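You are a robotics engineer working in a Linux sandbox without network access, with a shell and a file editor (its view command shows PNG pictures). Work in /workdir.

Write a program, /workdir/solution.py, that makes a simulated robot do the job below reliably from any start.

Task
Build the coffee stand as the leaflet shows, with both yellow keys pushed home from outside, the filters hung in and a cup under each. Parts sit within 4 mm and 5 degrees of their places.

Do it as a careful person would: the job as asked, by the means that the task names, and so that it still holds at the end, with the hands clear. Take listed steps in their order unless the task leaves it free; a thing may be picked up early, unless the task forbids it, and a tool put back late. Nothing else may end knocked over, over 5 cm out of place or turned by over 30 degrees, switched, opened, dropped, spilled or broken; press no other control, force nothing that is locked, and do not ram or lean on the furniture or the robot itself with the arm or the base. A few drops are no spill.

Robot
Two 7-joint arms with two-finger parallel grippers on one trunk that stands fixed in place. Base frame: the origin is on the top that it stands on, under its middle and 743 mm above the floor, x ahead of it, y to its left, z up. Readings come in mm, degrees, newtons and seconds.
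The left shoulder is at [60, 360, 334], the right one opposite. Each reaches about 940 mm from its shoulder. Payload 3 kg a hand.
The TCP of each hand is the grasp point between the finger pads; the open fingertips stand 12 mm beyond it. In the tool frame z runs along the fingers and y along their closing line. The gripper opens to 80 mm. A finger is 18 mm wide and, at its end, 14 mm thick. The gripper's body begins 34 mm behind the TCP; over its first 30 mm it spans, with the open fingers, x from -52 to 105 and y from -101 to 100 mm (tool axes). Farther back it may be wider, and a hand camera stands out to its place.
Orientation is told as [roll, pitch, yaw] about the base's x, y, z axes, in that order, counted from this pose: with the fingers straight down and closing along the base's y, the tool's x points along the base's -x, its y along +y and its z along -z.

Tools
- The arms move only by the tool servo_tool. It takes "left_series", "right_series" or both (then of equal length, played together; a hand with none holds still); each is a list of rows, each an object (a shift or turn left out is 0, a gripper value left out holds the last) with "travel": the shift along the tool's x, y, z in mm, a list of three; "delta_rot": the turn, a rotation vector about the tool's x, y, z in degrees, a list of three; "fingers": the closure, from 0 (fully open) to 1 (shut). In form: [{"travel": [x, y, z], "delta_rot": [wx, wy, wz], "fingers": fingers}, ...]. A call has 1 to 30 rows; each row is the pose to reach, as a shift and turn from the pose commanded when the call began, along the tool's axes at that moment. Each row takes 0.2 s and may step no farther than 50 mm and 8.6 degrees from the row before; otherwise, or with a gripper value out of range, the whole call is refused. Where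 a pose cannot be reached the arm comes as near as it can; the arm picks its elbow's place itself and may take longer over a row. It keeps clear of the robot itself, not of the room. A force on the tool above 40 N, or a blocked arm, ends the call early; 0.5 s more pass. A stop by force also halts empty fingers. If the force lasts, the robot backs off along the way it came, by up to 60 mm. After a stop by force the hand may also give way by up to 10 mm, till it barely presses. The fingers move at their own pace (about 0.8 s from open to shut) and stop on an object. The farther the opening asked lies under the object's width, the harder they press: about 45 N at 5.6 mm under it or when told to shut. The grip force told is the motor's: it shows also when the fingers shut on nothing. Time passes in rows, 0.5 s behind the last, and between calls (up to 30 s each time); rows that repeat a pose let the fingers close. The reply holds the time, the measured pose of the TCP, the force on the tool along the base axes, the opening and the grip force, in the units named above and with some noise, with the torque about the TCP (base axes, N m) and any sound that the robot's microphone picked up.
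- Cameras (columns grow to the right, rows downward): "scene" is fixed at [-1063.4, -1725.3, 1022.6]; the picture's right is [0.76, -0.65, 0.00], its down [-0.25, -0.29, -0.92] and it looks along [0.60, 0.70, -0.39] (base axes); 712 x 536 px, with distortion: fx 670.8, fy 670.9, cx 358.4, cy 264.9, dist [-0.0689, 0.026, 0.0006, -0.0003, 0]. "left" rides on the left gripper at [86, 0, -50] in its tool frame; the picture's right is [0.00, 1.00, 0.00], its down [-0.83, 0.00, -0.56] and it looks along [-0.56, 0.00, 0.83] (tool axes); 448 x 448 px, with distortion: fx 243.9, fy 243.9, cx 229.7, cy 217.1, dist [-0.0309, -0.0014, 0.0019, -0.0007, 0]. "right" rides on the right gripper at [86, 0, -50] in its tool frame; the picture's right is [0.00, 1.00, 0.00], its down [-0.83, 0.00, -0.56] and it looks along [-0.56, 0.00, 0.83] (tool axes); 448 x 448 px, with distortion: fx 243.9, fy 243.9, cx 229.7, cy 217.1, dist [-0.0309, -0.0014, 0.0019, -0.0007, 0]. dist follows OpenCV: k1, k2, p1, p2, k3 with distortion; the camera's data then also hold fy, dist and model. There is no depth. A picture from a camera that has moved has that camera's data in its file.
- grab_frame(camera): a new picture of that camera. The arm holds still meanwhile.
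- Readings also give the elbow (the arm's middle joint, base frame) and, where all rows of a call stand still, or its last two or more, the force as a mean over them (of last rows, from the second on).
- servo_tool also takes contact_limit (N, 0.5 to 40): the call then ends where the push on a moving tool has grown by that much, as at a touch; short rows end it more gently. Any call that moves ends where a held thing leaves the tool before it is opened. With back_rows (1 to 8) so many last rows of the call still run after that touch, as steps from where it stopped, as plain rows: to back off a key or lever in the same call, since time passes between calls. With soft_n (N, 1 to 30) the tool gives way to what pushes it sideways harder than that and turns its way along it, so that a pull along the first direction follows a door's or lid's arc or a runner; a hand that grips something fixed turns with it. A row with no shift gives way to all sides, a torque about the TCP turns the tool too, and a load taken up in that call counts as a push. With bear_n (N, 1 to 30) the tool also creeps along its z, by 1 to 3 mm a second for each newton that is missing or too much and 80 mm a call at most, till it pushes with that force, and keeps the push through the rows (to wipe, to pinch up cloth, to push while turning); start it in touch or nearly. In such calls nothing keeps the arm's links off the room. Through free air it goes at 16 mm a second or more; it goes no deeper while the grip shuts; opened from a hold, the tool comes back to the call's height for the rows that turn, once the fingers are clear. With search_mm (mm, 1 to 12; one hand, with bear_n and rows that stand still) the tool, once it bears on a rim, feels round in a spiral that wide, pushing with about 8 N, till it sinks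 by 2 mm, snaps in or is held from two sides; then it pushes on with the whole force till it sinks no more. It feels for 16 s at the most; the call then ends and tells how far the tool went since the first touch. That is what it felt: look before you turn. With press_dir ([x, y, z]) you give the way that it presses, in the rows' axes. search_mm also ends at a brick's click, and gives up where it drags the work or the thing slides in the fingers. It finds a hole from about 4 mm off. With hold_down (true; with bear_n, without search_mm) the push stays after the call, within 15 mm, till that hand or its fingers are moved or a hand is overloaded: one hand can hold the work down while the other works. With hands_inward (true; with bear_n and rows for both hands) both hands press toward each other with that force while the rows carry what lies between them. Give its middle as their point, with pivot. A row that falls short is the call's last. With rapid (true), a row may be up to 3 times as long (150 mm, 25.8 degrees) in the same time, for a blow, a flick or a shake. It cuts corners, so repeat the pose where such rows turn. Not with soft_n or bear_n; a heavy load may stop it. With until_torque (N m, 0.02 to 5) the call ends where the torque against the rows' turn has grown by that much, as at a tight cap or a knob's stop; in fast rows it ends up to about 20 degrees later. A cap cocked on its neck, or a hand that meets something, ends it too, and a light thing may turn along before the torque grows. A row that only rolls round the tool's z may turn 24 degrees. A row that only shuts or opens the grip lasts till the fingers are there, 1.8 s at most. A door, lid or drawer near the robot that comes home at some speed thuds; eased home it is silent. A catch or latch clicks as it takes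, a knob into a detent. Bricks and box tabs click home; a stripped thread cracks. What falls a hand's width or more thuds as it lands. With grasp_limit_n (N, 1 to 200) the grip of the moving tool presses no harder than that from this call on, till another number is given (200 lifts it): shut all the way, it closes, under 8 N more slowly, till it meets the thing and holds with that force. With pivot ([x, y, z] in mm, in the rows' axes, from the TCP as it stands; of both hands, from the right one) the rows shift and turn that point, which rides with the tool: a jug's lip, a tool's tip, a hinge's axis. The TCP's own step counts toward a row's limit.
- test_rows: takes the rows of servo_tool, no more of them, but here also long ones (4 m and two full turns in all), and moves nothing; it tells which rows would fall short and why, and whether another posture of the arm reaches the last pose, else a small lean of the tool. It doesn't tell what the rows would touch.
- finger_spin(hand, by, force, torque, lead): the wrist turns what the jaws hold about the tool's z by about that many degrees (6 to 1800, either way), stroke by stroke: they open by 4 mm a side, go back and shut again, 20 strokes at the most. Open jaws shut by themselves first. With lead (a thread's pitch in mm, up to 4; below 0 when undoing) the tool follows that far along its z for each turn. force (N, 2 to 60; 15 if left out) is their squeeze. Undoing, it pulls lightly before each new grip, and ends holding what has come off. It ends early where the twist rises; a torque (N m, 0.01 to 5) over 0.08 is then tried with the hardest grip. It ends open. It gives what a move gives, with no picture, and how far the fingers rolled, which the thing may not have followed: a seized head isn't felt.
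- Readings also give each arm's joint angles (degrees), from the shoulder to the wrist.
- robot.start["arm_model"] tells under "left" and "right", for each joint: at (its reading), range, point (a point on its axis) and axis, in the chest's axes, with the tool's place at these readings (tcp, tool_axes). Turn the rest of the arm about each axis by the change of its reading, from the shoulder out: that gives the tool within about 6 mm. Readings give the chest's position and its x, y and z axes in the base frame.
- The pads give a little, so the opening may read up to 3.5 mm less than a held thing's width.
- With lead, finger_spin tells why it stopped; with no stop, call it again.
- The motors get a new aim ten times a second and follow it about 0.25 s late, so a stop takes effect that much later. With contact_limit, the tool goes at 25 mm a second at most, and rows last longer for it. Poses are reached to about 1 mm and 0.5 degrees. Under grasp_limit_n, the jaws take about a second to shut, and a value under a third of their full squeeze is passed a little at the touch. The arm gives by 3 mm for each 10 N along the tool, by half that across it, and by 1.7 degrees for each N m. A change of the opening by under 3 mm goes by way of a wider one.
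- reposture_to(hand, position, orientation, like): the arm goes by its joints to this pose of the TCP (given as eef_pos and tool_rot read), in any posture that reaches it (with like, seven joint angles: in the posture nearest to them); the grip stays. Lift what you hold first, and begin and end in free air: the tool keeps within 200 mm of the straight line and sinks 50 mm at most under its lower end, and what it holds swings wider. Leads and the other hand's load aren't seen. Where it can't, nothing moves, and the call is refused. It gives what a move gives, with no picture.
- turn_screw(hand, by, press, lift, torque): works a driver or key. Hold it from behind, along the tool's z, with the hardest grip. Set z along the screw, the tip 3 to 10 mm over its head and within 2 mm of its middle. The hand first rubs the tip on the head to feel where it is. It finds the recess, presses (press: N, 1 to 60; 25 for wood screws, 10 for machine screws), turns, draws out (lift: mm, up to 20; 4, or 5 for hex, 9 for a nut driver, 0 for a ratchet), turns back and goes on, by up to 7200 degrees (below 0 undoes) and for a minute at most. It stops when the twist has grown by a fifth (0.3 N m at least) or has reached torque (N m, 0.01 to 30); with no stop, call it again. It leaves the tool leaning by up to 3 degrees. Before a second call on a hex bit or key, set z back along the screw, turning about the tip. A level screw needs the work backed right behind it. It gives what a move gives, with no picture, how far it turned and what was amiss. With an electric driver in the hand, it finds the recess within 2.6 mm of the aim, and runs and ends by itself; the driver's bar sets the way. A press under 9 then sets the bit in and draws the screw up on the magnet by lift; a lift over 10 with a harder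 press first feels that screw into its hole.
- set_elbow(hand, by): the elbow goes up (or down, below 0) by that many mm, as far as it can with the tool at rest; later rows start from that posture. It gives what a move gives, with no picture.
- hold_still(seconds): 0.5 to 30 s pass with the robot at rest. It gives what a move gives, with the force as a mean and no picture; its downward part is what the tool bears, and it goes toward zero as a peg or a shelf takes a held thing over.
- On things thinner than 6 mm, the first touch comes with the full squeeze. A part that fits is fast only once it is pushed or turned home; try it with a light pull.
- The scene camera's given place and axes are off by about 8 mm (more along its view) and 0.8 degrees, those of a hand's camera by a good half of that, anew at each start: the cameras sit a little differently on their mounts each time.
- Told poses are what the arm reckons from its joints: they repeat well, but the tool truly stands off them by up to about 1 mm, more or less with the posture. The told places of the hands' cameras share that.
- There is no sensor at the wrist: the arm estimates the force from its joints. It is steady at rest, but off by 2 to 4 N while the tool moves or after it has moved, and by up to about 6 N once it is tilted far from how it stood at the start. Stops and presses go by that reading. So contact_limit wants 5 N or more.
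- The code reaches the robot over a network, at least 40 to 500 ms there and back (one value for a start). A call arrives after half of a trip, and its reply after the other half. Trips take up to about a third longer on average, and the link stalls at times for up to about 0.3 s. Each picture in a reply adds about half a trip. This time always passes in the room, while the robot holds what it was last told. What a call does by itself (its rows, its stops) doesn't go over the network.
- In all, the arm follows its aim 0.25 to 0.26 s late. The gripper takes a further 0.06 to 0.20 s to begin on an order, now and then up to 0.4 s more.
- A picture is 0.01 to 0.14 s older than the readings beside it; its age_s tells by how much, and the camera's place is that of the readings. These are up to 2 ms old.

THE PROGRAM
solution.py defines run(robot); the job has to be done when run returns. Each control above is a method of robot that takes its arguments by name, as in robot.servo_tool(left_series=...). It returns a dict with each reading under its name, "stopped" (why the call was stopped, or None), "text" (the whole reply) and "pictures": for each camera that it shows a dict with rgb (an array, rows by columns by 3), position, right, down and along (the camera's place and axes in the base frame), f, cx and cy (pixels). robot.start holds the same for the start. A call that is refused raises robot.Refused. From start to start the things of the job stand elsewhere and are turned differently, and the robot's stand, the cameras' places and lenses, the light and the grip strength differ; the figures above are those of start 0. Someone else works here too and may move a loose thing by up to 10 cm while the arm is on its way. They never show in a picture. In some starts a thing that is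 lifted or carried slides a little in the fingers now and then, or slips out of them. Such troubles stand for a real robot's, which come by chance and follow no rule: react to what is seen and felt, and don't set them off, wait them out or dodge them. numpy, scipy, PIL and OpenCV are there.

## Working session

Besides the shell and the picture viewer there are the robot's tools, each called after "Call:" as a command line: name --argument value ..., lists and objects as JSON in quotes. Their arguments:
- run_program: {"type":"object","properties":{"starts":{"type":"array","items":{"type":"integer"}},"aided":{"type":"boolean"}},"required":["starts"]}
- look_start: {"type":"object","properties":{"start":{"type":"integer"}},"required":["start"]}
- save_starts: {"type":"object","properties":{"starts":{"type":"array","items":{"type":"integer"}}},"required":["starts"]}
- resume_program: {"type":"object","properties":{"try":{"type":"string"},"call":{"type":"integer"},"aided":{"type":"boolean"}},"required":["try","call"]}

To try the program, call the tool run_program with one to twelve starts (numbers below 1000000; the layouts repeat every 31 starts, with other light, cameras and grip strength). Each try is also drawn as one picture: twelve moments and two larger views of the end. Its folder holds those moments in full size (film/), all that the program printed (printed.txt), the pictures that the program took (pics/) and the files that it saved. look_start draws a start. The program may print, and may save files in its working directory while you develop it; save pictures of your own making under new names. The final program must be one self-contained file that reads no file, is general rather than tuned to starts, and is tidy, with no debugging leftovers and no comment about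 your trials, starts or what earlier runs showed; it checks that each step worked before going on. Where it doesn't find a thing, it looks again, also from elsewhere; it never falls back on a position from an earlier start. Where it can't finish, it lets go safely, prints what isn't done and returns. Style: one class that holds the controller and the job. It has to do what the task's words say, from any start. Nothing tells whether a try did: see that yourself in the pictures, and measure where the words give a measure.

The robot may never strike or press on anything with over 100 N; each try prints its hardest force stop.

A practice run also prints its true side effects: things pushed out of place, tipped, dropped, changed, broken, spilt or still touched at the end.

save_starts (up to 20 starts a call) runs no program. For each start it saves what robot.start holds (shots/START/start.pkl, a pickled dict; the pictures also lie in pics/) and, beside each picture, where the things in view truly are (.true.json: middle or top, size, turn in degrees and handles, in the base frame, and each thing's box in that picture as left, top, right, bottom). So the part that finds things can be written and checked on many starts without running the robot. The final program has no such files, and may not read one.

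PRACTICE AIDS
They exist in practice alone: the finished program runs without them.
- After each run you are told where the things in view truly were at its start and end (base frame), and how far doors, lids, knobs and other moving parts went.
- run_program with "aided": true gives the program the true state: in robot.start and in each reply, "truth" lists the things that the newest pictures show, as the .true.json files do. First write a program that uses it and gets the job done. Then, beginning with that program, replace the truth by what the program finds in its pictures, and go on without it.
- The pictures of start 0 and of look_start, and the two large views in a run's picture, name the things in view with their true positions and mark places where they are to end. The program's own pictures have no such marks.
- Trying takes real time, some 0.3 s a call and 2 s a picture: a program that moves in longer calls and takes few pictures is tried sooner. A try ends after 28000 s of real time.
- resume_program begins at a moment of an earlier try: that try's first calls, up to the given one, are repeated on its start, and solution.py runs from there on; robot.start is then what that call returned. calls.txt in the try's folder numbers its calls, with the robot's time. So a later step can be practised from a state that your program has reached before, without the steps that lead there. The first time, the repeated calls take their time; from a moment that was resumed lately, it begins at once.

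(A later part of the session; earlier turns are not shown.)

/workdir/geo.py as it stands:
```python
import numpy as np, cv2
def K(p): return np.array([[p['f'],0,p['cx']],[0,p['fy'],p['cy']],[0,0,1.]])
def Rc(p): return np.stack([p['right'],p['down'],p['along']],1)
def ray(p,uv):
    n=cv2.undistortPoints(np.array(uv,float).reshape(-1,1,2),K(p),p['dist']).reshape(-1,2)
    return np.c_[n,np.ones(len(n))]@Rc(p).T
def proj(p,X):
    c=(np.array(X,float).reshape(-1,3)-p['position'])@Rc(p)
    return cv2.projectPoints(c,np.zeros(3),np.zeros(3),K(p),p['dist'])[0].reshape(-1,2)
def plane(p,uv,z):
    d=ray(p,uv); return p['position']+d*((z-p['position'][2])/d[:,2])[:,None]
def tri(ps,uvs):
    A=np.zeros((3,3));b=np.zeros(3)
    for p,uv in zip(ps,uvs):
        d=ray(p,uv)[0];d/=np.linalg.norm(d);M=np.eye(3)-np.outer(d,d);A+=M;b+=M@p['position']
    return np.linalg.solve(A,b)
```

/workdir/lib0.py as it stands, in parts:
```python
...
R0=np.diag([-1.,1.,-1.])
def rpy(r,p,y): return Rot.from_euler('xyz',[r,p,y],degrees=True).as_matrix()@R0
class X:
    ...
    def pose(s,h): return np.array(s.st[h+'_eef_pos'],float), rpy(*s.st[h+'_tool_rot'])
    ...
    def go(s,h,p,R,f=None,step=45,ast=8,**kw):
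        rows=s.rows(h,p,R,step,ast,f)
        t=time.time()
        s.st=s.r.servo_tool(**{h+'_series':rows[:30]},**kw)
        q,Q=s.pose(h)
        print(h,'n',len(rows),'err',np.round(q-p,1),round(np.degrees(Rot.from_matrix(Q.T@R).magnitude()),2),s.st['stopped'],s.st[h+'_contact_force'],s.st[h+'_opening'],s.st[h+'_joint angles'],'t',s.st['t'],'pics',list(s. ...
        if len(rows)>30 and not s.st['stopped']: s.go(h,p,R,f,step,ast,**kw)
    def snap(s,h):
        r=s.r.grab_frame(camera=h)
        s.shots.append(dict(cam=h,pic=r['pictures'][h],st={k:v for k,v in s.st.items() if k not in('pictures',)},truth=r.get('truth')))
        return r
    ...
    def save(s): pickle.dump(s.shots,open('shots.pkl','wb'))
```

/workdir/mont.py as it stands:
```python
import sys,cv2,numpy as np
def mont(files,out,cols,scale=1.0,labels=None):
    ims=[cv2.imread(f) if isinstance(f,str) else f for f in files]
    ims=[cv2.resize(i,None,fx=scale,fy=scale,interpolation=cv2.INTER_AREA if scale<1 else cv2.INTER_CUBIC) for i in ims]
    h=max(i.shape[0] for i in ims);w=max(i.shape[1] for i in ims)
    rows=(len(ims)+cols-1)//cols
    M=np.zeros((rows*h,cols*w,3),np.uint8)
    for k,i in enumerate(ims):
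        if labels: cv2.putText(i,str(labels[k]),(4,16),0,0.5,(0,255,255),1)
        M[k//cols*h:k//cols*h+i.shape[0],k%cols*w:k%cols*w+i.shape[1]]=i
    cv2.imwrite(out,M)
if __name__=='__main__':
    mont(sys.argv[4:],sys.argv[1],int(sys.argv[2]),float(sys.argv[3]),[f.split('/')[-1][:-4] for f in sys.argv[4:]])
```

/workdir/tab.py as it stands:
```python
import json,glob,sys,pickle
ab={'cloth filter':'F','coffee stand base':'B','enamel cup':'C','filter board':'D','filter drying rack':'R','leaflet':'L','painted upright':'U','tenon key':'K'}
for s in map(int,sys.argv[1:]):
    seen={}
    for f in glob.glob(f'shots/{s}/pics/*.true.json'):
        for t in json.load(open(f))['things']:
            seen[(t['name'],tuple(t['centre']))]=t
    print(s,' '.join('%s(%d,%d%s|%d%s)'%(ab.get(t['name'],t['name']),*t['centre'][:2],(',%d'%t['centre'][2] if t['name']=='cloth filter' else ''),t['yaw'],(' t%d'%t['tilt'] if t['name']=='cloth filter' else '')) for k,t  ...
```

View /workdir/v/m.png

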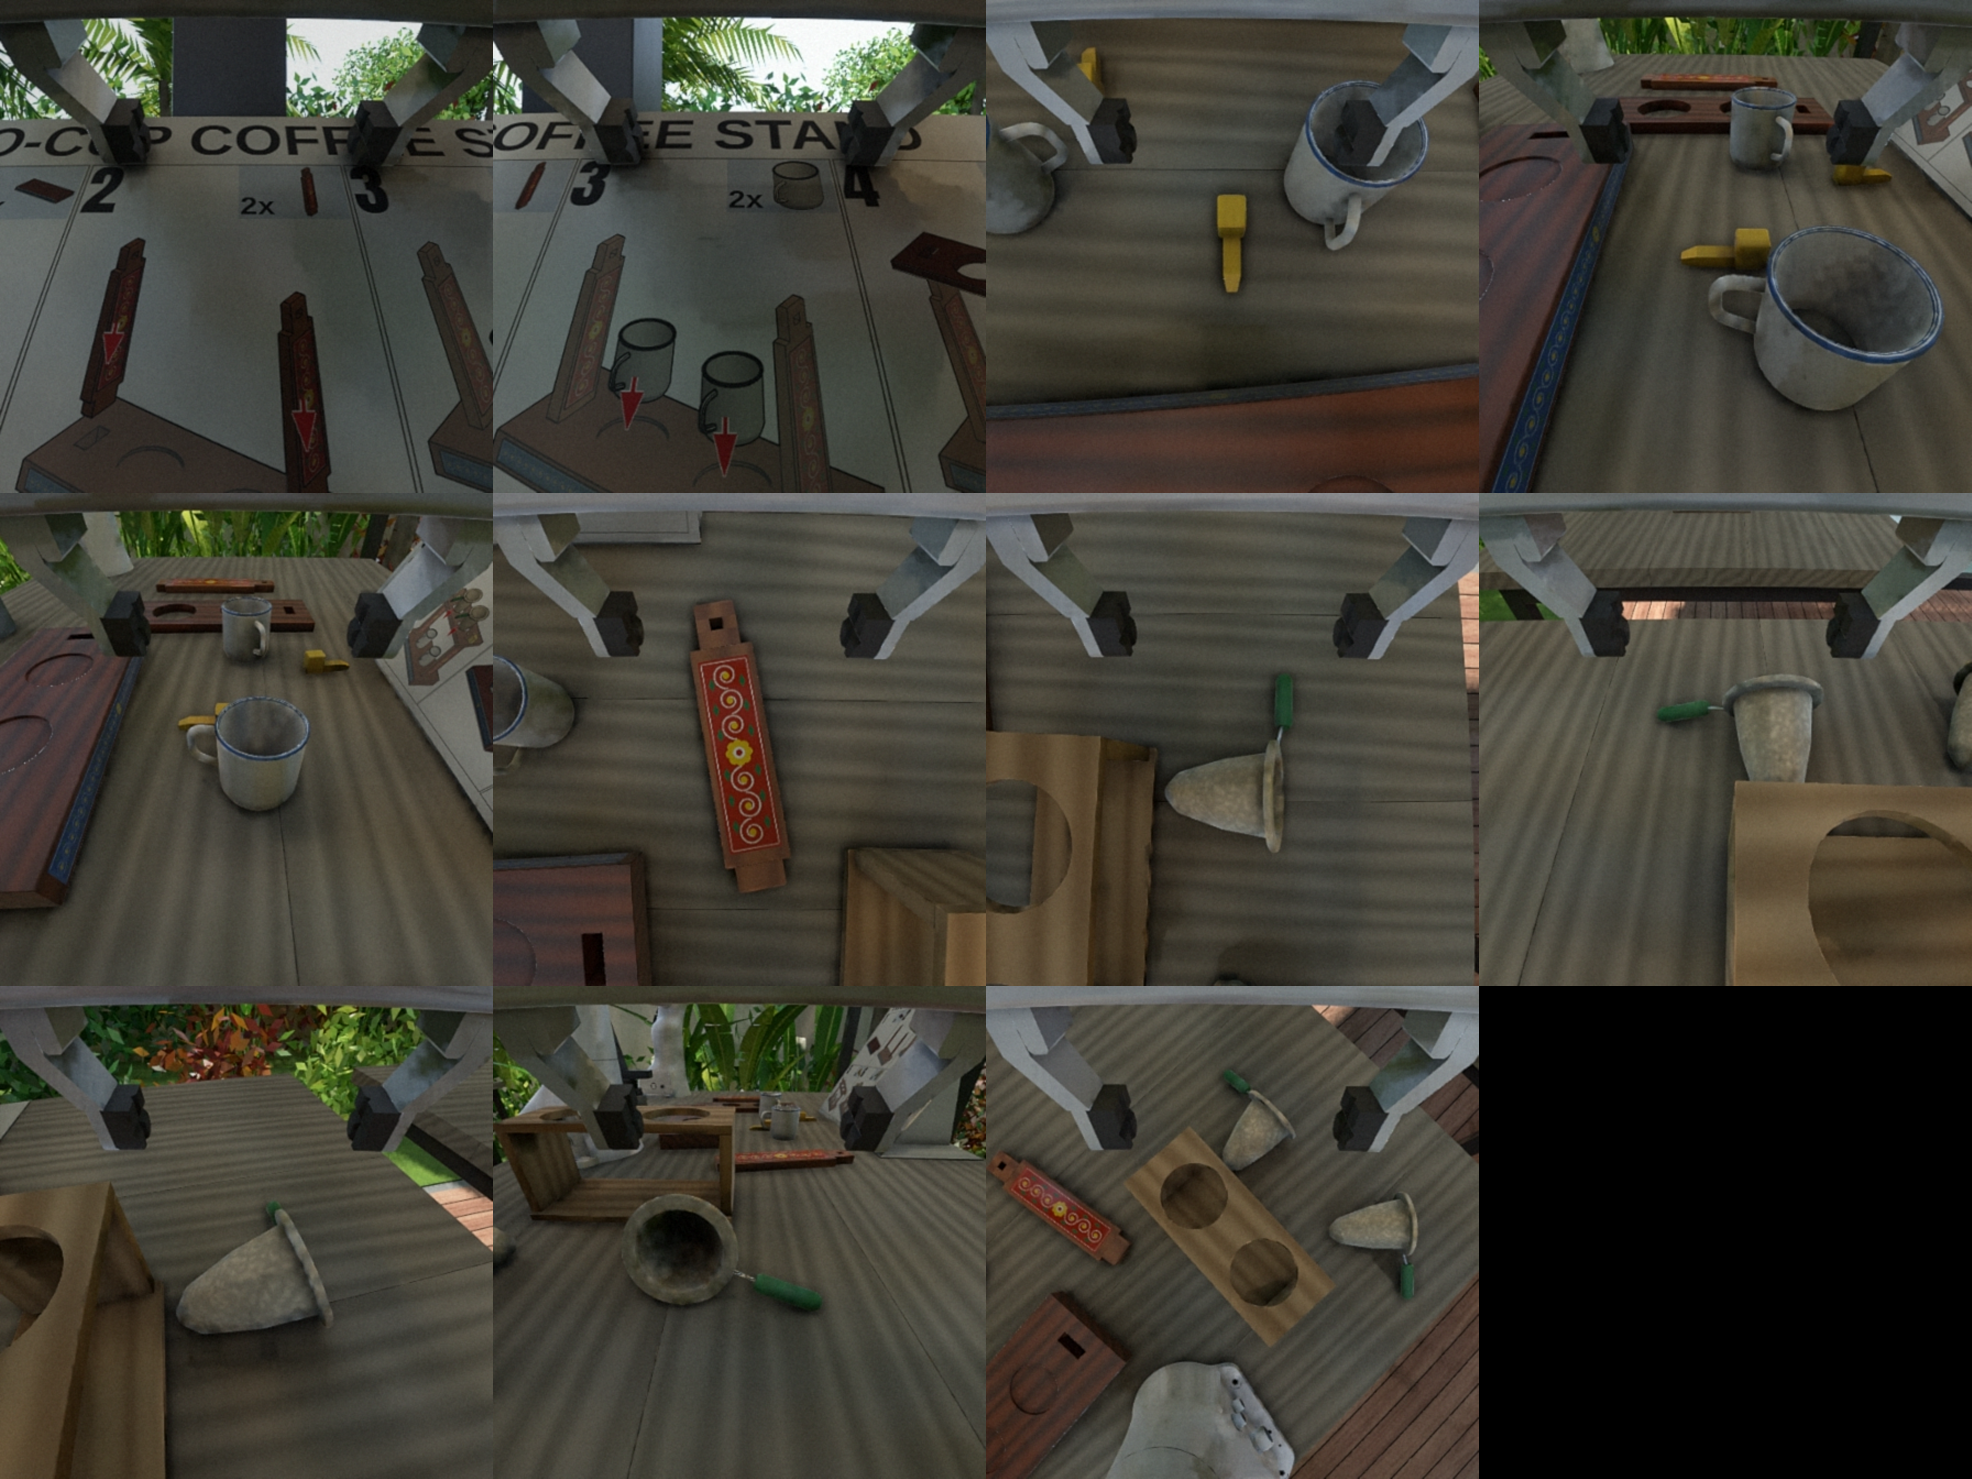

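```bash
cd /workdir
cat > kin.py <<'E'
import numpy as np
from scipy.spatial.transform import Rotation as Rot
def skew(a): return np.array([[0,-a[2],a[1]],[a[2],0,-a[0]],[-a[1],a[0],0.]])
class Arm:
    def __init__(s,start,h):
        m=start['arm_model'][h]; c=np.array(start['chest position']); A=np.array(start['chest axes']).T
        s.q0=np.radians(m['at']); s.lim=np.radians(m['range']); s.P=np.array(m['point'])@A.T+c
        s.A=np.array(m['axis'])@A.T; s.A/=np.linalg.norm(s.A,axis=1)[:,None]
        s.tcp=A@m['tcp']+c; s.R=Rot.from_matrix(A@np.array(m['tool_axes']).T).as_matrix()
        s.K=np.array([skew(a) for a in s.A]); s.K2=s.K@s.K
    def fk(s,q):
        q=np.atleast_2d(q); n=len(q); R=np.tile(np.eye(3),(n,1,1)); t=np.zeros((n,3)); P=[];A=[]
        for j in range(7):
            d=q[:,j]-s.q0[j]; pj=R@s.P[j]+t; P.append(pj); A.append(R@s.A[j])
            R=R@(np.eye(3)+np.sin(d)[:,None,None]*s.K[j]+(1-np.cos(d))[:,None,None]*s.K2[j]); t=pj-R@s.P[j]
        return R@s.tcp+t,R@s.R,np.stack(P,1),np.stack(A,1)
    def ik(s,p,R,q,rest=None,it=60):
        q=np.atleast_2d(q).copy()
        for i in range(it):
            x,Q,P,A=s.fk(q)
            e=np.c_[(p-x)/300,Rot.from_matrix(R@Q.transpose(0,2,1)).as_rotvec()]
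            J=np.concatenate([np.cross(A,x[:,None]-P)/300,A],2).transpose(0,2,1)
            z=np.zeros_like(q) if rest is None or i>it-8 else 0.2*(rest-q)
            dq=z+(J.transpose(0,2,1)@np.linalg.solve(J@J.transpose(0,2,1)+1e-3*np.eye(6),(e-(J@z[...,None])[...,0])[...,None]))[...,0]
            dq*=np.minimum(1,0.4/np.maximum(1e-9,np.abs(dq).max(1)))[:,None]
            q=np.clip(q+dq,s.lim[:,0]+.05,s.lim[:,1]-.05)
        return q,np.linalg.norm(e,axis=1)*300
E
cat >> lib0.py <<'E'
import sys; sys.path.insert(0,'/workdir')
from kin import Arm
REST=np.radians([0,0,0,120,0,60,0])
def torpy(R): return Rot.from_matrix(R@R0).as_euler('xyz',degrees=True)
def rep(s,h,p,R):
    a=Arm(s.r.start,h); q0=np.radians(s.st[h+'_joint angles'])
    q,e=a.ik(np.array(p,float),R,np.array([q0,REST]),REST)
    q=q[np.argmin(e.round(0)*10+np.abs(q-q0).max(1))]
    t=time.time();t0=s.st['t']
    try:
        s.st=s.r.reposture_to(hand=h,position=list(map(float,p)),orientation=torpy(R).tolist(),like=np.degrees(q).tolist())
    except s.r.Refused as ex:
        print('refused',ex,np.degrees(q).round(),e);return False
    x,Q=s.pose(h)
    print('rep',h,'dq',np.degrees(np.abs(q-q0).max()).round(),'qerr',(s.st[h+'_joint angles']-np.degrees(q)).round(1),'err',(x-p).round(1),round(np.degrees(Rot.from_matrix(Q.T@R).magnitude()),2),'fk',(a.fk(np.radians(s.st[h+'_joint angles']))[0][0]-x).round(1),s.st['stopped'],'dt',round(s.st['t']-t0,1),round(time.time()-t,1))
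    return True
X.rep=rep
def lookr(s,h,target,dist,R):
    al=R@np.array([-0.5625,0,0.8268]); c=np.array(target,float)-al*dist
    if s.rep(h,c-R@np.array([86,0,-50.]),R): return s.snap(h)
X.lookr=lookr
E
cat lib0.py > solution.py; cat >> solution.py <<'E'
def run(robot):
    x=X(robot)
    print('start',time.time())
    x.rep('left',[400,250,400],rpy(0,0,0))
    print(x.st['text'][:60], x.st['text'][-300:])
    x.rep('right',[400,-400,400],rpy(0,0,0))
    x.lookr('left',[40,0,80],380,rpy(0,55,0))
    x.lookr('left',[40,0,150],380,rpy(0,70,0))
    x.rep('left',[400,100,330],rpy(0,0,0))
    x.rep('right',[400,-250,430],rpy(0,-20,90))
    x.snap('right')
    x.rep('right',[400,-250,400],rpy(0,-45,90))
    x.snap('right')
    x.rep('left',[400,100,330],rpy(0,0,-90))
    x.snap('right')
    x.rep('left',[400,100,330],rpy(0,0,90))
    x.snap('right')
    x.go('left',[400,100,330],rpy(0,0,90),f=1)
    x.st=robot.hold_still(seconds=1); print(x.st['text'])
    x.snap('right'); x.snap('left')
    x.go('left',[400,100,250],rpy(0,0,90),f=0)
    x.go('left',[400,100,330],rpy(0,0,0),f=0)
    x.snap('left')
    print(robot.test_rows(left_series=[dict(travel=[0,0,100]),dict(travel=[300,0,100])])['text'])
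    x.save()
    print('end',time.time())
E
```

```text
(no output)
```

Call:
run_program --starts '[1,2,3]' --aided true

```text
start 1: the program ran to its end; ended at 30 s after 23 calls; force stops 0; side effects: none; picture: runs/006_start1/film.png
truly, at the start (base frame, mm): coffee stand base middle [219.0, -206.0, 15.0], turned -85.0 degrees; filter board middle [343.0, 45.0, 7.0], turned 1.0 degrees; painted upright middle [344.0, 199.0, 7.0], turned -2.0 degrees; tenon key middle [494.0, -105.0, 11.0], turned -172.0 degrees; enamel cup middle [404.0, -76.0, 29.0], turned -68.0 degrees; cloth filter middle [46.0, -688.0, 17.0], turned 147.0 degrees; painted upright middle [384.0, -429.0, 7.0], turned 10.0 degrees; tenon key middle [364.0, -208.0, 11.0], turned 0.0 degrees; enamel cup middle [395.0, -267.0, 29.0], turned 170.0 degrees; cloth filter middle [291.0, -680.0, 17.0], turned -6.0 degrees; leaflet middle [639.0, -200.0, 133.0], turned -90.0 degrees; filter drying rack middle [189.0, -563.0, 50.0], turned -92.0 degrees
truly, at the end (base frame, mm): coffee stand base middle [219.0, -206.0, 15.0], turned -85.0 degrees; filter board middle [343.0, 45.0, 7.0], turned 1.0 degrees; painted upright middle [344.0, 199.0, 7.0], turned -2.0 degrees; tenon key middle [494.0, -105.0, 11.0], turned -172.0 degrees; enamel cup middle [404.0, -76.0, 29.0], turned -68.0 degrees; cloth filter middle [46.0, -688.0, 17.0], turned 147.0 degrees; painted upright middle [384.0, -429.0, 7.0], turned 10.0 degrees; tenon key middle [364.0, -208.0, 11.0], turned 0.0 degrees; enamel cup middle [395.0, -267.0, 29.0], turned 170.0 degrees; cloth filter middle [291.0, -680.0, 17.0], turned -6.0 degrees; leaflet middle [639.0, -200.0, 133.0], turned -90.0 degrees
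f_pos: [399.8, 250.2, 399.8]
left_tool_rot: [0 7, 1.1, -0.1]
right_ft_torque: [-0.21, 0.0, 0.02]
right_opening: 80.0
right_finger_force: 0.0
right_joint angles: [-29.1, -27.5, 1.1, 152.3, 0.7, 55.3, -28.4]
right_elbow: [-3.3, -323.1, 652.2]
chest position: [-0.1, -0.0, 333.9]
chest axes: [[1.0, 0.0002, 0.0], [-0.0002, 1.0, 0.0], [0.0, 0.0, 1.0]]
rep right dq 26.0 qerr [-0.1 -0.1  0.1  0.1 -0.1 -0.1 -0. ] err [-0.8 -0.3 -0.4] 0.1 fk [0.4 0.  0.2] None dt 1.6 3.4
rep left dq 36.0 qerr [-1.  -0.3  1.1  0.1  0.1  0.   0. ] err [-0.9 -0.1  0.3] 0.24 fk [ 0.1  0.2 -0.4] None dt 1.7 3.2
rep left dq 14.0 qerr [ 1.8  0.  -1.8  0.  -0.   0.1  0.1] err [-0.7 -0.2 -0.5] 0.29 fk [-0.   0.3 -0. ] None dt 1.4 2.1
rep left dq 52.0 qerr [ 1.6  0.4 -1.4 -0.2 -0.6  0.2  0.5] err [ 0.1 -0.3 -0.2] 0.33 fk [-0.1 -0.3  0.2] None dt 2.3 4.2
rep right dq 72.0 qerr [ 0.1  0.2 -0.2 -0.1  0.   0.2 -0.3] err [ 0.3 -0.3 -0.2] 0.27 fk [-0.3  0.4 -0.4] None dt 2.6 4.3
rep right dq 16.0 qerr [-0.7  0.3  0.7  0.1  0.6  0.1 -0.4] err [-0.1  0.2  0.2] 0.18 fk [-0.   0.5 -0.4] None dt 1.4 2.2
rep left dq 86.0 qerr [ 0.4 -0.1 -0.5  0.2 -0.1 -0.1 -0. ] err [-0.1  0.  -0.1] 0.14 fk [ 0.1  0.9 -0.2] None dt 3.1 5.8
rep left dq 170.0 qerr [ 0.5  0.  -0.4  0.1 -0.2 -0.1  0.5] err [0.  0.4 0. ] 0.22 fk [-0.5 -0.2 -0.1] None dt 5.1 9.0
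left n 1 err [-0.4 -0.2 -0.1] 0.22 None [0.6, -1.2, -0.5] 0.0 [-0.5, -25.3, 35.4, 140.3, 16.2, 61.8, 114.1] t 23.1 pics [] 3.1
t: 24.8
left_eef_pos: [399.6, 99.8, 329.9]
left_tool_rot: [0.0, -0.1, 89.8]
left_contact_force: [0.5, -1.4, -0.4]
left_mean force: [0.48, -1.32, -0.43]
left_ft_torque: [0.11, 0.14, 0.13]
left_opening: 0.0
left_finger_force: 22.2
left_joint angles: [-0.5, -25.3, 35.4, 140.3, 16.2, 61.8, 114.1]
left_elbow: [-13.9, 312.0, 648.0]
right_eef_pos: [400.0, -249.8, 400.1]
right_tool_rot: [0.0, -44.9, 89.9]
right_contact_force: [2.4, -0.2, 1.9]
right_mean force: [2.53, -0.21, 1.77]
right_ft_torque: [-0.25, 0.43, 0.15]
right_opening: 80.0
right_finger_force: 0.0
right_joint angles: [33.8, -45.9, -30.6, 152.8, 25.7, 62.6, -90.9]
right_elbow: [-64.1, -494.0, 605.0]
chest position: [-0.0, -0.0, 333.9]
chest axes: [[1.0, 0.0, 0.0], [0.0, 1.0, 0.0], [0.0, 0.0, 1.0]]
left n 2 err [ 0.1 -0.4  0. ] 0.3 None [-0.1, -1.1, -0.7] 79.6 [-1.8, -17.7, 39.4, 146.7, 15.2, 48.3, 116.1] t 26.2 pics [] 2.0
left n 12 err [-0.3  0.  -0.3] 0.51 None [-0.3, 0.1, -3.2] 79.6 [13.7, -22.3, 22.3, 140.7, 9.2, 60.3, 29.6] t 29.3 pics [] 5.7
every row is in reach
end 1798027236.261946

start 2: the program ran to its end; ended at 34 s after 23 calls; force stops 0; side effects: none; picture: runs/006_start2/film.png
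truly, at the start (base frame, mm): coffee stand base middle [237.0, -203.0, 15.0], turned -84.0 degrees; filter board middle [270.0, 63.0, 7.0], turned -1.0 degrees; painted upright middle [225.0, 209.0, 7.0], turned 17.0 degrees; tenon key middle [426.0, -87.0, 11.0], turned -80.0 degrees; enamel cup middle [417.0, -174.0, 29.0], turned -6.0 degrees; cloth filter middle [130.0, -556.0, 17.0], turned -109.0 degrees; painted upright middle [324.0, -457.0, 7.0], turned -3.0 degrees; tenon key middle [490.0, -78.0, 11.0], turned -76.0 degrees; enamel cup middle [458.0, -331.0, 29.0], turned 101.0 degrees; cloth filter middle [483.0, -593.0, 17.0], turned 78.0 degrees; filter drying rack middle [313.0, -567.0, 50.0], turned -93.0 degrees; leaflet middle [633.0, -254.0, 133.0], turned -89.0 degrees
truly, at the end (base frame, mm): coffee stand base middle [237.0, -203.0, 15.0], turned -84.0 degrees; filter board middle [270.0, 63.0, 7.0], turned -1.0 degrees; painted upright middle [225.0, 209.0, 7.0], turned 17.0 degrees; tenon key middle [426.0, -87.0, 11.0], turned -80.0 degrees; enamel cup middle [417.0, -174.0, 29.0], turned -6.0 degrees; cloth filter middle [130.0, -556.0, 17.0], turned -109.0 degrees; painted upright middle [324.0, -457.0, 7.0], turned -3.0 degrees; tenon key middle [490.0, -78.0, 11.0], turned -76.0 degrees; enamel cup middle [458.0, -331.0, 29.0], turned 101.0 degrees; cloth filter middle [483.0, -593.0, 17.0], turned 78.0 degrees; leaflet middle [633.0, -254.0, 133.0], turned -89.0 degrees

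t: 2.5
left_eef_pos: [399.7, 250.0, 399.9]
left_tool_rot: [- , 1.1, 0.1]
right_ft_torque: [-0.02, 0.08, -0.05]
right_opening: 79.9
right_finger_force: 0.0
right_joint angles: [-30.9, -21.2, 1.9, 152.9, 1.0, 48.3, -29.8]
right_elbow: [28.9, -338.0, 658.0]
chest position: [-0.2, -0.2, 334.2]
chest axes: [[1.0, 0.0002, 0.0], [-0.0002, 1.0, 0.0], [0.0, 0.0, 1.0]]
rep right dq 28.0 qerr [-0.2 -0.1  0.2  0.1 -0.  -0.1 -0. ] err [0. 0. 0.] 0.14 fk [-0.1 -0.3 -0.3] None dt 1.8 4.3
rep left dq 36.0 qerr [-1.   0.   1.1 -0.1  0.1  0.1 -0.1] err [-0.3 -0.2  0. ] 0.2 fk [-0.2 -0.6  0.1] None dt 1.8 3.6
rep left dq 14.0 qerr [ 1.7 -0.1 -1.7  0.1  0.1  0.1 -0.2] err [-0.5 -0.1 -0. ] 0.17 fk [-0.2  0.4  0.1] None dt 1.7 2.8
rep left dq 52.0 qerr [ 1.5  0.2 -1.5 -0.1 -0.4  0.2  0.6] err [0.2 0.4 0. ] 0.3 fk [-0.2  0.1  0.4] None dt 2.6 4.7
rep right dq 72.0 qerr [ 0.1 -0.1  0.  -0.  -0.2  0.   0.1] err [-0.3  0.4  0.5] 0.15 fk [-0.1 -0.1  0.5] None dt 2.7 4.1
rep right dq 16.0 qerr [-0.5  0.3  0.5 -0.1  0.5  0.3 -0.4] err [0.  0.3 0.3] 0.1 fk [-0.3  0.2  0. ] None dt 1.8 2.6
rep left dq 86.0 qerr [ 0.3 -0.1 -0.3  0.  -0.3 -0.1  0. ] err [0.3 0.  0.1] 0.28 fk [-0.2  0.   0.6] None dt 3.3 6.1
rep left dq 170.0 qerr [ 0.4 -0.  -0.4 -0.  -0.2  0.1  0.3] err [-0.4  0.   0.3] 0.1 fk [-0.1  0.4  0.5] None dt 5.4 10.1
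left n 1 err [ 0.1 -0.4  0. ] 0.17 None [-2.7, -0.8, 1.0] 0.0 [-0.7, -25.1, 35.5, 140.1, 16.2, 61.9, 114.2] t 25.4 pics [] 4.8
t: 27.2
left_eef_pos: [400.1, 99.6, 330.0]
left_tool_rot: [0.1, -0.1, 89.9]
left_contact_force: [-2.5, -0.7, 0.3]
left_mean force: [-2.46, -0.9, 0.6]
left_ft_torque: [0.02, -0.24, 0.09]
left_opening: 0.0
left_finger_force: 22.1
left_joint angles: [-0.7, -25.1, 35.5, 140.1, 16.2, 61.9, 114.2]
left_elbow: [-12.9, 311.0, 649.1]
right_eef_pos: [400.0, -249.8, 400.2]
right_tool_rot: [0.0, -44.9, 90.0]
right_contact_force: [0.8, 0.6, 0.4]
right_mean force: [0.66, 0.64, 0.36]
right_ft_torque: [-0.15, 0.13, -0.05]
right_opening: 79.9
right_finger_force: 0.0
right_joint angles: [33.9, -45.8, -30.7, 152.6, 25.6, 62.7, -90.9]
right_elbow: [-64.0, -494.0, 605.1]
chest position: [-0.1, -0.2, 334.2]
chest axes: [[1.0, 0.0, 0.0], [0.0, 1.0, 0.0], [0.0, 0.0, 1.0]]
left n 2 err [ 0.2  0.3 -0.3] 0.22 None [-0.3, -0.7, 0.7] 79.9 [-1.8, -17.9, 39.5, 147.0, 15.2, 47.8, 115.9] t 29.7 pics [] 2.7
left n 12 err [0.  0.1 0. ] 0.37 None [0.4, -0.7, -1.3] 79.9 [13.6, -22.2, 22.2, 140.6, 9.9, 60.4, 29.5] t 32.9 pics [] 6.8
every row is in reach
end 1798027242.5279737

start 3: the program ran to its end; ended at 32 s after 23 calls; force stops 0; side effects: none; picture: runs/006_start3/film.png
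truly, at the start (base frame, mm): coffee stand base middle [197.0, -140.0, 15.0], turned -92.0 degrees; filter board middle [293.0, 104.0, 7.0], turned 0.0 degrees; painted upright middle [299.0, 255.0, 7.0], turned -25.0 degrees; tenon key middle [443.0, -30.0, 11.0], turned 130.0 degrees; enamel cup middle [412.0, -156.0, 29.0], turned 86.0 degrees; cloth filter middle [151.0, -634.0, 17.0], turned 168.0 degrees; painted upright middle [274.0, -365.0, 7.0], turned 0.0 degrees; enamel cup middle [342.0, -267.0, 29.0], turned -118.0 degrees; cloth filter middle [327.0, -573.0, 19.0], turned -119.0 degrees; leaflet middle [588.0, -221.0, 133.0], turned -90.0 degrees
truly, at the end (base frame, mm): coffee stand base middle [197.0, -140.0, 15.0], turned -92.0 degrees; filter board middle [293.0, 104.0, 7.0], turned 0.0 degrees; painted upright middle [299.0, 255.0, 7.0], turned -25.0 degrees; tenon key middle [443.0, -30.0, 11.0], turned 130.0 degrees; enamel cup middle [412.0, -156.0, 29.0], turned 86.0 degrees; cloth filter middle [151.0, -634.0, 17.0], turned 168.0 degrees; painted upright middle [274.0, -365.0, 7.0], turned 0.0 degrees; enamel cup middle [342.0, -267.0, 29.0], turned -118.0 degrees; cloth filter middle [327.0, -573.0, 19.0], turned -119.0 degrees; leaflet middle [588.0, -221.0, 133.0], turned -90.0 degrees
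t_eef_pos: [400.1, 250.1, 399.9]
left_tool_rot: [- [0.0, -0.6, -0.3]
right_ft_torque: [0.05, 0.02, 0.06]
right_opening: 80.0
right_finger_force: 0.0
right_joint angles: [0.3, 16.9, -0.3, 102.2, 0.1, 60.9, 0.0]
right_elbow: [230.9, -358.8, 612.0]
chest position: [-0.1, 0.0, 334.0]
chest axes: [[1.0, 0.0002, 0.0], [-0.0002, 1.0, 0.0], [0.0, 0.0, 1.0]]
rep right dq 57.0 qerr [-0.1 -0.2  0.1  0.1 -0.1 -0.1 -0. ] err [-0.7 -0.4 -0.2] 0.22 fk [ 0.4 -0.1  0.3] None dt 2.6 5.1
rep left dq 36.0 qerr [-1.1 -0.3  1.2  0.1 -0.   0.   0. ] err [-0.2  0.1 -0.4] 0.32 fk [-0.4  0.2  0.2] None dt 1.8 2.9
rep left dq 14.0 qerr [ 1.6 -0.3 -1.6  0.2  0.1 -0.1 -0. ] err [-0.6  0.1 -0.2] 0.21 fk [0.  0.2 0.2] None dt 1.7 2.8
rep left dq 52.0 qerr [ 1.5  0.2 -1.3 -0.1 -0.6  0.   0.7] err [-0.1  0.1 -0.4] 0.25 fk [-0.2 -0.6  0.6] None dt 2.4 4.2
rep right dq 72.0 qerr [ 0.   0.2 -0.1 -0.2  0.   0.2 -0.1] err [0.  0.2 0.2] 0.27 fk [ 0.5 -0.3 -0.4] None dt 2.6 5.1
rep right dq 16.0 qerr [-0.6  0.4  0.5 -0.2  0.6  0.4 -0.3] err [ 0.1  0.  -0.2] 0.25 fk [-0.   0.1  0.6] None dt 1.7 2.7
rep left dq 87.0 qerr [ 0.2  0.  -0.3  0.  -0.1 -0.1 -0. ] err [ 0.2  0.1 -0.3] 0.1 fk [0.2 0.3 0.1] None dt 3.2 4.9
rep left dq 170.0 qerr [ 0.4 -0.1 -0.3  0.3 -0.1 -0.4  0.2] err [-0.3  0.2 -0.6] 0.25 fk [-0.  -0.1 -0. ] None dt 5.2 8.6
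left n 1 err [ 0.1 -0.1  1. ] 0.22 None [-0.1, -0.1, -0.4] 0.0 [-0.9, -25.1, 35.5, 139.9, 16.2, 62.3, 114.3] t 25.2 pics [] 4.4
t: 26.9
left_eef_pos: [400.1, 99.9, 331.0]
left_tool_rot: [0.2, -0.1, 90.0]
left_contact_force: [0.1, -0.2, -0.4]
left_mean force: [-0.15, -0.23, -0.55]
left_ft_torque: [0.03, 0.09, -0.2]
left_opening: 0.0
left_finger_force: 15.5
left_joint angles: [-0.9, -25.2, 35.5, 139.9, 16.2, 62.3, 114.3]
left_elbow: [-13.0, 311.1, 649.0]
right_eef_pos: [400.2, -249.9, 399.7]
right_tool_rot: [0.4, -45.0, 89.7]
right_contact_force: [-0.7, -0.6, -0.4]
right_mean force: [-0.56, -0.79, -0.05]
right_ft_torque: [0.09, 0.07, 0.34]
right_opening: 80.0
right_finger_force: 0.1
right_joint angles: [33.9, -45.7, -30.7, 152.6, 25.8, 62.8, -90.9]
right_elbow: [-63.0, -492.9, 605.1]
chest position: [-0.0, 0.0, 334.0]
chest axes: [[1.0, 0.0, 0.0], [0.0, 1.0, 0.0], [0.0, 0.0, 1.0]]
left n 2 err [ 0.1 -0.2 -0.7] 0.1 None [0.2, -0.2, 0.5] 79.7 [-2.1, -17.7, 39.7, 146.9, 15.1, 48.0, 116.1] t 28.7 pics [] 2.4
left n 12 err [0.3 0.  0.7] 0.55 None [0.6, 0.0, -1.2] 79.7 [13.6, -22.3, 22.2, 140.6, 9.7, 60.3, 29.1] t 31.8 pics [] 6.6
every row is in reach
end 1798027241.8012686
```

```bash
cd /workdir; ls runs; grep -E "^(start|end)" runs/*/printed.txt | tail -6; cat $(ls -d runs/*start1 | tail -1)/printed.txt
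```

```text
002_start1
004_start1
005_start1
006_start1
006_start2
006_start3
runs/006_start1/printed.txt:start 1798027148.5180552
runs/006_start1/printed.txt:end 1798027236.261946
runs/006_start2/printed.txt:start 1798027149.0114331
runs/006_start2/printed.txt:end 1798027242.5279737
runs/006_start3/printed.txt:start 1798027155.075288
runs/006_start3/printed.txt:end 1798027241.8012686
start 1798027148.5180552
rep left dq 55.0 qerr [ 0.1 -0.1 -0.1  0.1 -0.  -0.1 -0.1] err [-0.2  0.2 -0.2] 0.14 fk [-0.  -0.2  0.5] None dt 2.4 4.9
t: 2.4
left_eef_pos: [399.8, 250.2, 399.8]
left_tool_rot: [0 7, 1.1, -0.1]
right_ft_torque: [-0.21, 0.0, 0.02]
right_opening: 80.0
right_finger_force: 0.0
right_joint angles: [-29.1, -27.5, 1.1, 152.3, 0.7, 55.3, -28.4]
right_elbow: [-3.3, -323.1, 652.2]
chest position: [-0.1, -0.0, 333.9]
chest axes: [[1.0, 0.0002, 0.0], [-0.0002, 1.0, 0.0], [0.0, 0.0, 1.0]]
rep right dq 26.0 qerr [-0.1 -0.1  0.1  0.1 -0.1 -0.1 -0. ] err [-0.8 -0.3 -0.4] 0.1 fk [0.4 0.  0.2] None dt 1.6 3.4
rep left dq 36.0 qerr [-1.  -0.3  1.1  0.1  0.1  0.   0. ] err [-0.9 -0.1  0.3] 0.24 fk [ 0.1  0.2 -0.4] None dt 1.7 3.2
rep left dq 14.0 qerr [ 1.8  0.  -1.8  0.  -0.   0.1  0.1] err [-0.7 -0.2 -0.5] 0.29 fk [-0.   0.3 -0. ] None dt 1.4 2.1
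rep left dq 52.0 qerr [ 1.6  0.4 -1.4 -0.2 -0.6  0.2  0.5] err [ 0.1 -0.3 -0.2] 0.33 fk [-0.1 -0.3  0.2] None dt 2.3 4.2
rep right dq 72.0 qerr [ 0.1  0.2 -0.2 -0.1  0.   0.2 -0.3] err [ 0.3 -0.3 -0.2] 0.27 fk [-0.3  0.4 -0.4] None dt 2.6 4.3
rep right dq 16.0 qerr [-0.7  0.3  0.7  0.1  0.6  0.1 -0.4] err [-0.1  0.2  0.2] 0.18 fk [-0.   0.5 -0.4] None dt 1.4 2.2
rep left dq 86.0 qerr [ 0.4 -0.1 -0.5  0.2 -0.1 -0.1 -0. ] err [-0.1  0.  -0.1] 0.14 fk [ 0.1  0.9 -0.2] None dt 3.1 5.8
rep left dq 170.0 qerr [ 0.5  0.  -0.4  0.1 -0.2 -0.1  0.5] err [0.  0.4 0. ] 0.22 fk [-0.5 -0.2 -0.1] None dt 5.1 9.0
left n 1 err [-0.4 -0.2 -0.1] 0.22 None [0.6, -1.2, -0.5] 0.0 [-0.5, -25.3, 35.4, 140.3, 16.2, 61.8, 114.1] t 23.1 pics [] 3.1
t: 24.8
left_eef_pos: [399.6, 99.8, 329.9]
left_tool_rot: [0.0, -0.1, 89.8]
left_contact_force: [0.5, -1.4, -0.4]
left_mean force: [0.48, -1.32, -0.43]
left_ft_torque: [0.11, 0.14, 0.13]
left_opening: 0.0
left_finger_force: 22.2
left_joint angles: [-0.5, -25.3, 35.4, 140.3, 16.2, 61.8, 114.1]
left_elbow: [-13.9, 312.0, 648.0]
right_eef_pos: [400.0, -249.8, 400.1]
right_tool_rot: [0.0, -44.9, 89.9]
right_contact_force: [2.4, -0.2, 1.9]
right_mean force: [2.53, -0.21, 1.77]
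right_ft_torque: [-0.25, 0.43, 0.15]
right_opening: 80.0
right_finger_force: 0.0
right_joint angles: [33.8, -45.9, -30.6, 152.8, 25.7, 62.6, -90.9]
right_elbow: [-64.1, -494.0, 605.0]
chest position: [-0.0, -0.0, 333.9]
chest axes: [[1.0, 0.0, 0.0], [0.0, 1.0, 0.0], [0.0, 0.0, 1.0]]
left n 2 err [ 0.1 -0.4  0. ] 0.3 None [-0.1, -1.1, -0.7] 79.6 [-1.8, -17.7, 39.4, 146.7, 15.2, 48.3, 116.1] t 26.2 pics [] 2.0
left n 12 err [-0.3  0.  -0.3] 0.51 None [-0.3, 0.1, -3.2] 79.6 [13.7, -22.3, 22.3, 140.7, 9.2, 60.3, 29.6] t 29.3 pics [] 5.7
every row is in reach
end 1798027236.261946
```

```bash
cd /workdir && python3 -c "
import pickle,cv2,numpy as np
from mont import *
S=pickle.load(open('runs/006_start3/shots.pkl','rb'))
ims=[np.ascontiguousarray(s['pic']['rgb'][::-1,::-1,::-1]) for s in S]
mont(ims[:8],'v/m.png',4,1.1)
"
```

```text
(no output)
```

View /workdir/v/m.png

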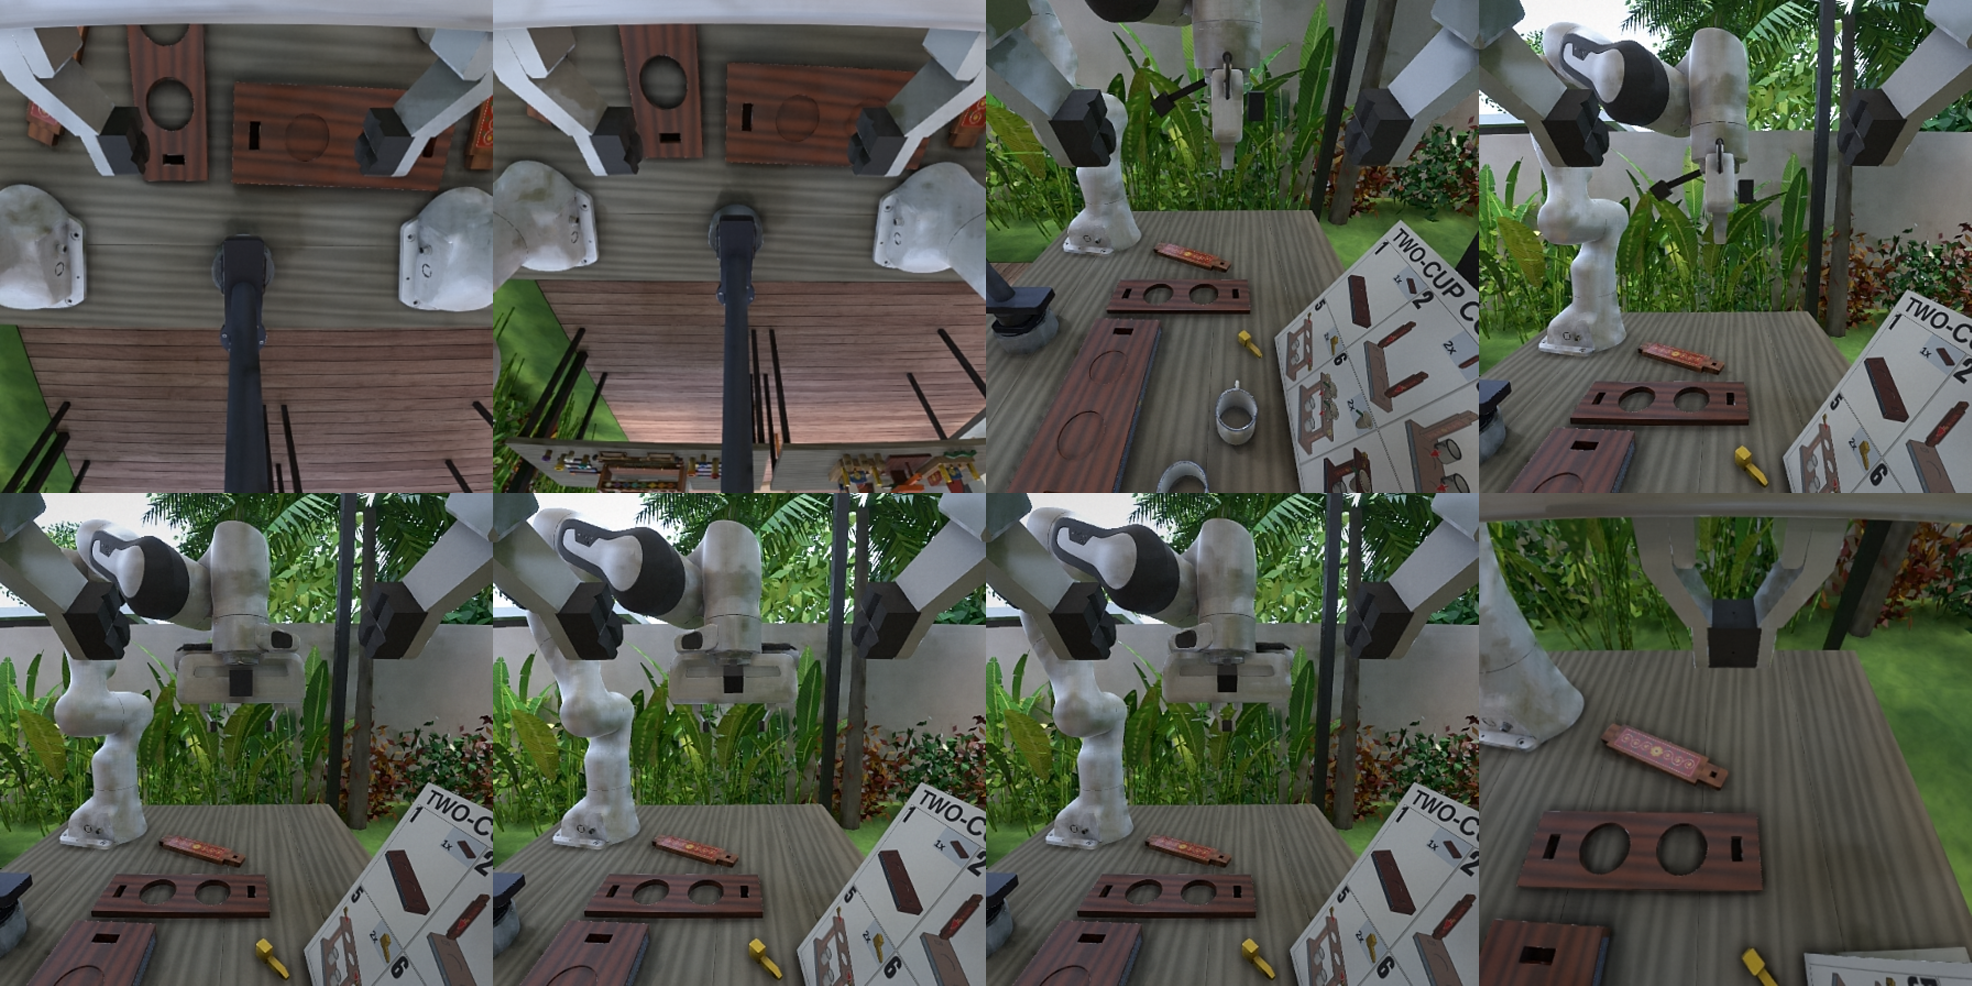

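```bash
cd /workdir && cat >> geo.py <<'E'
def rect(p,o,ex,ey,xr,yr,s,grid=20,gain=1):
    xs=np.arange(xr[0],xr[1],1/s);ys=np.arange(yr[0],yr[1],1/s)
    X=np.array(o,float)+xs[None,:,None]*np.array(ex,float)+ys[:,None,None]*np.array(ey,float)
    uv=proj(p,X.reshape(-1,3)).reshape(len(ys),len(xs),2).astype(np.float32)
    im=cv2.remap(np.ascontiguousarray(p['rgb'][...,::-1]),uv[...,0],uv[...,1],cv2.INTER_CUBIC)
    im=np.clip(im*float(gain),0,255).astype(np.uint8)
    if grid:
        o2=im.copy()
        for x in range(int(np.ceil(xr[0]/grid))*grid,xr[1],grid):
            cv2.line(o2,(int((x-xr[0])*s),0),(int((x-xr[0])*s),9999),(255,255,0),1); cv2.putText(im,str(x),(int((x-xr[0])*s)+2,12),0,.4,(0,255,255));cv2.putText(o2,str(x),(int((x-xr[0])*s)+2,12),0,.4,(0,255,255))
        for y in range(int(np.ceil(yr[0]/grid))*grid,yr[1],grid):
            cv2.line(o2,(0,int((y-yr[0])*s)),(9999,int((y-yr[0])*s)),(255,255,0),1); cv2.putText(im,str(y),(2,int((y-yr[0])*s)-2),0,.4,(0,255,255));cv2.putText(o2,str(y),(2,int((y-yr[0])*s)-2),0,.4,(0,255,255))
        im=cv2.addWeighted(im,.7,o2,.3,0)
    return im
E
python3 -c "
import pickle
from geo import *
from mont import *
S=pickle.load(open('runs/006_start3/shots.pkl','rb'))
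a=rect(S[3]['pic'],[400,100,330],[-1,0,0],[0,0,-1],(-100,160),(-320,30),2.2,gain=1.3)
b=rect(S[4]['pic'],[400,100,330],[-1,0,0],[0,0,-1],(-130,130),(-320,30),2.2,gain=1.3)
c=rect(S[0]['pic'],[0,0,0],[0,-1,0],[-1,0,0],(-450,450),(-250,200),0.85,50,gain=1.3)
mont([a,b,c],'v/m.png',3)
"
```

```text
(no output)
```

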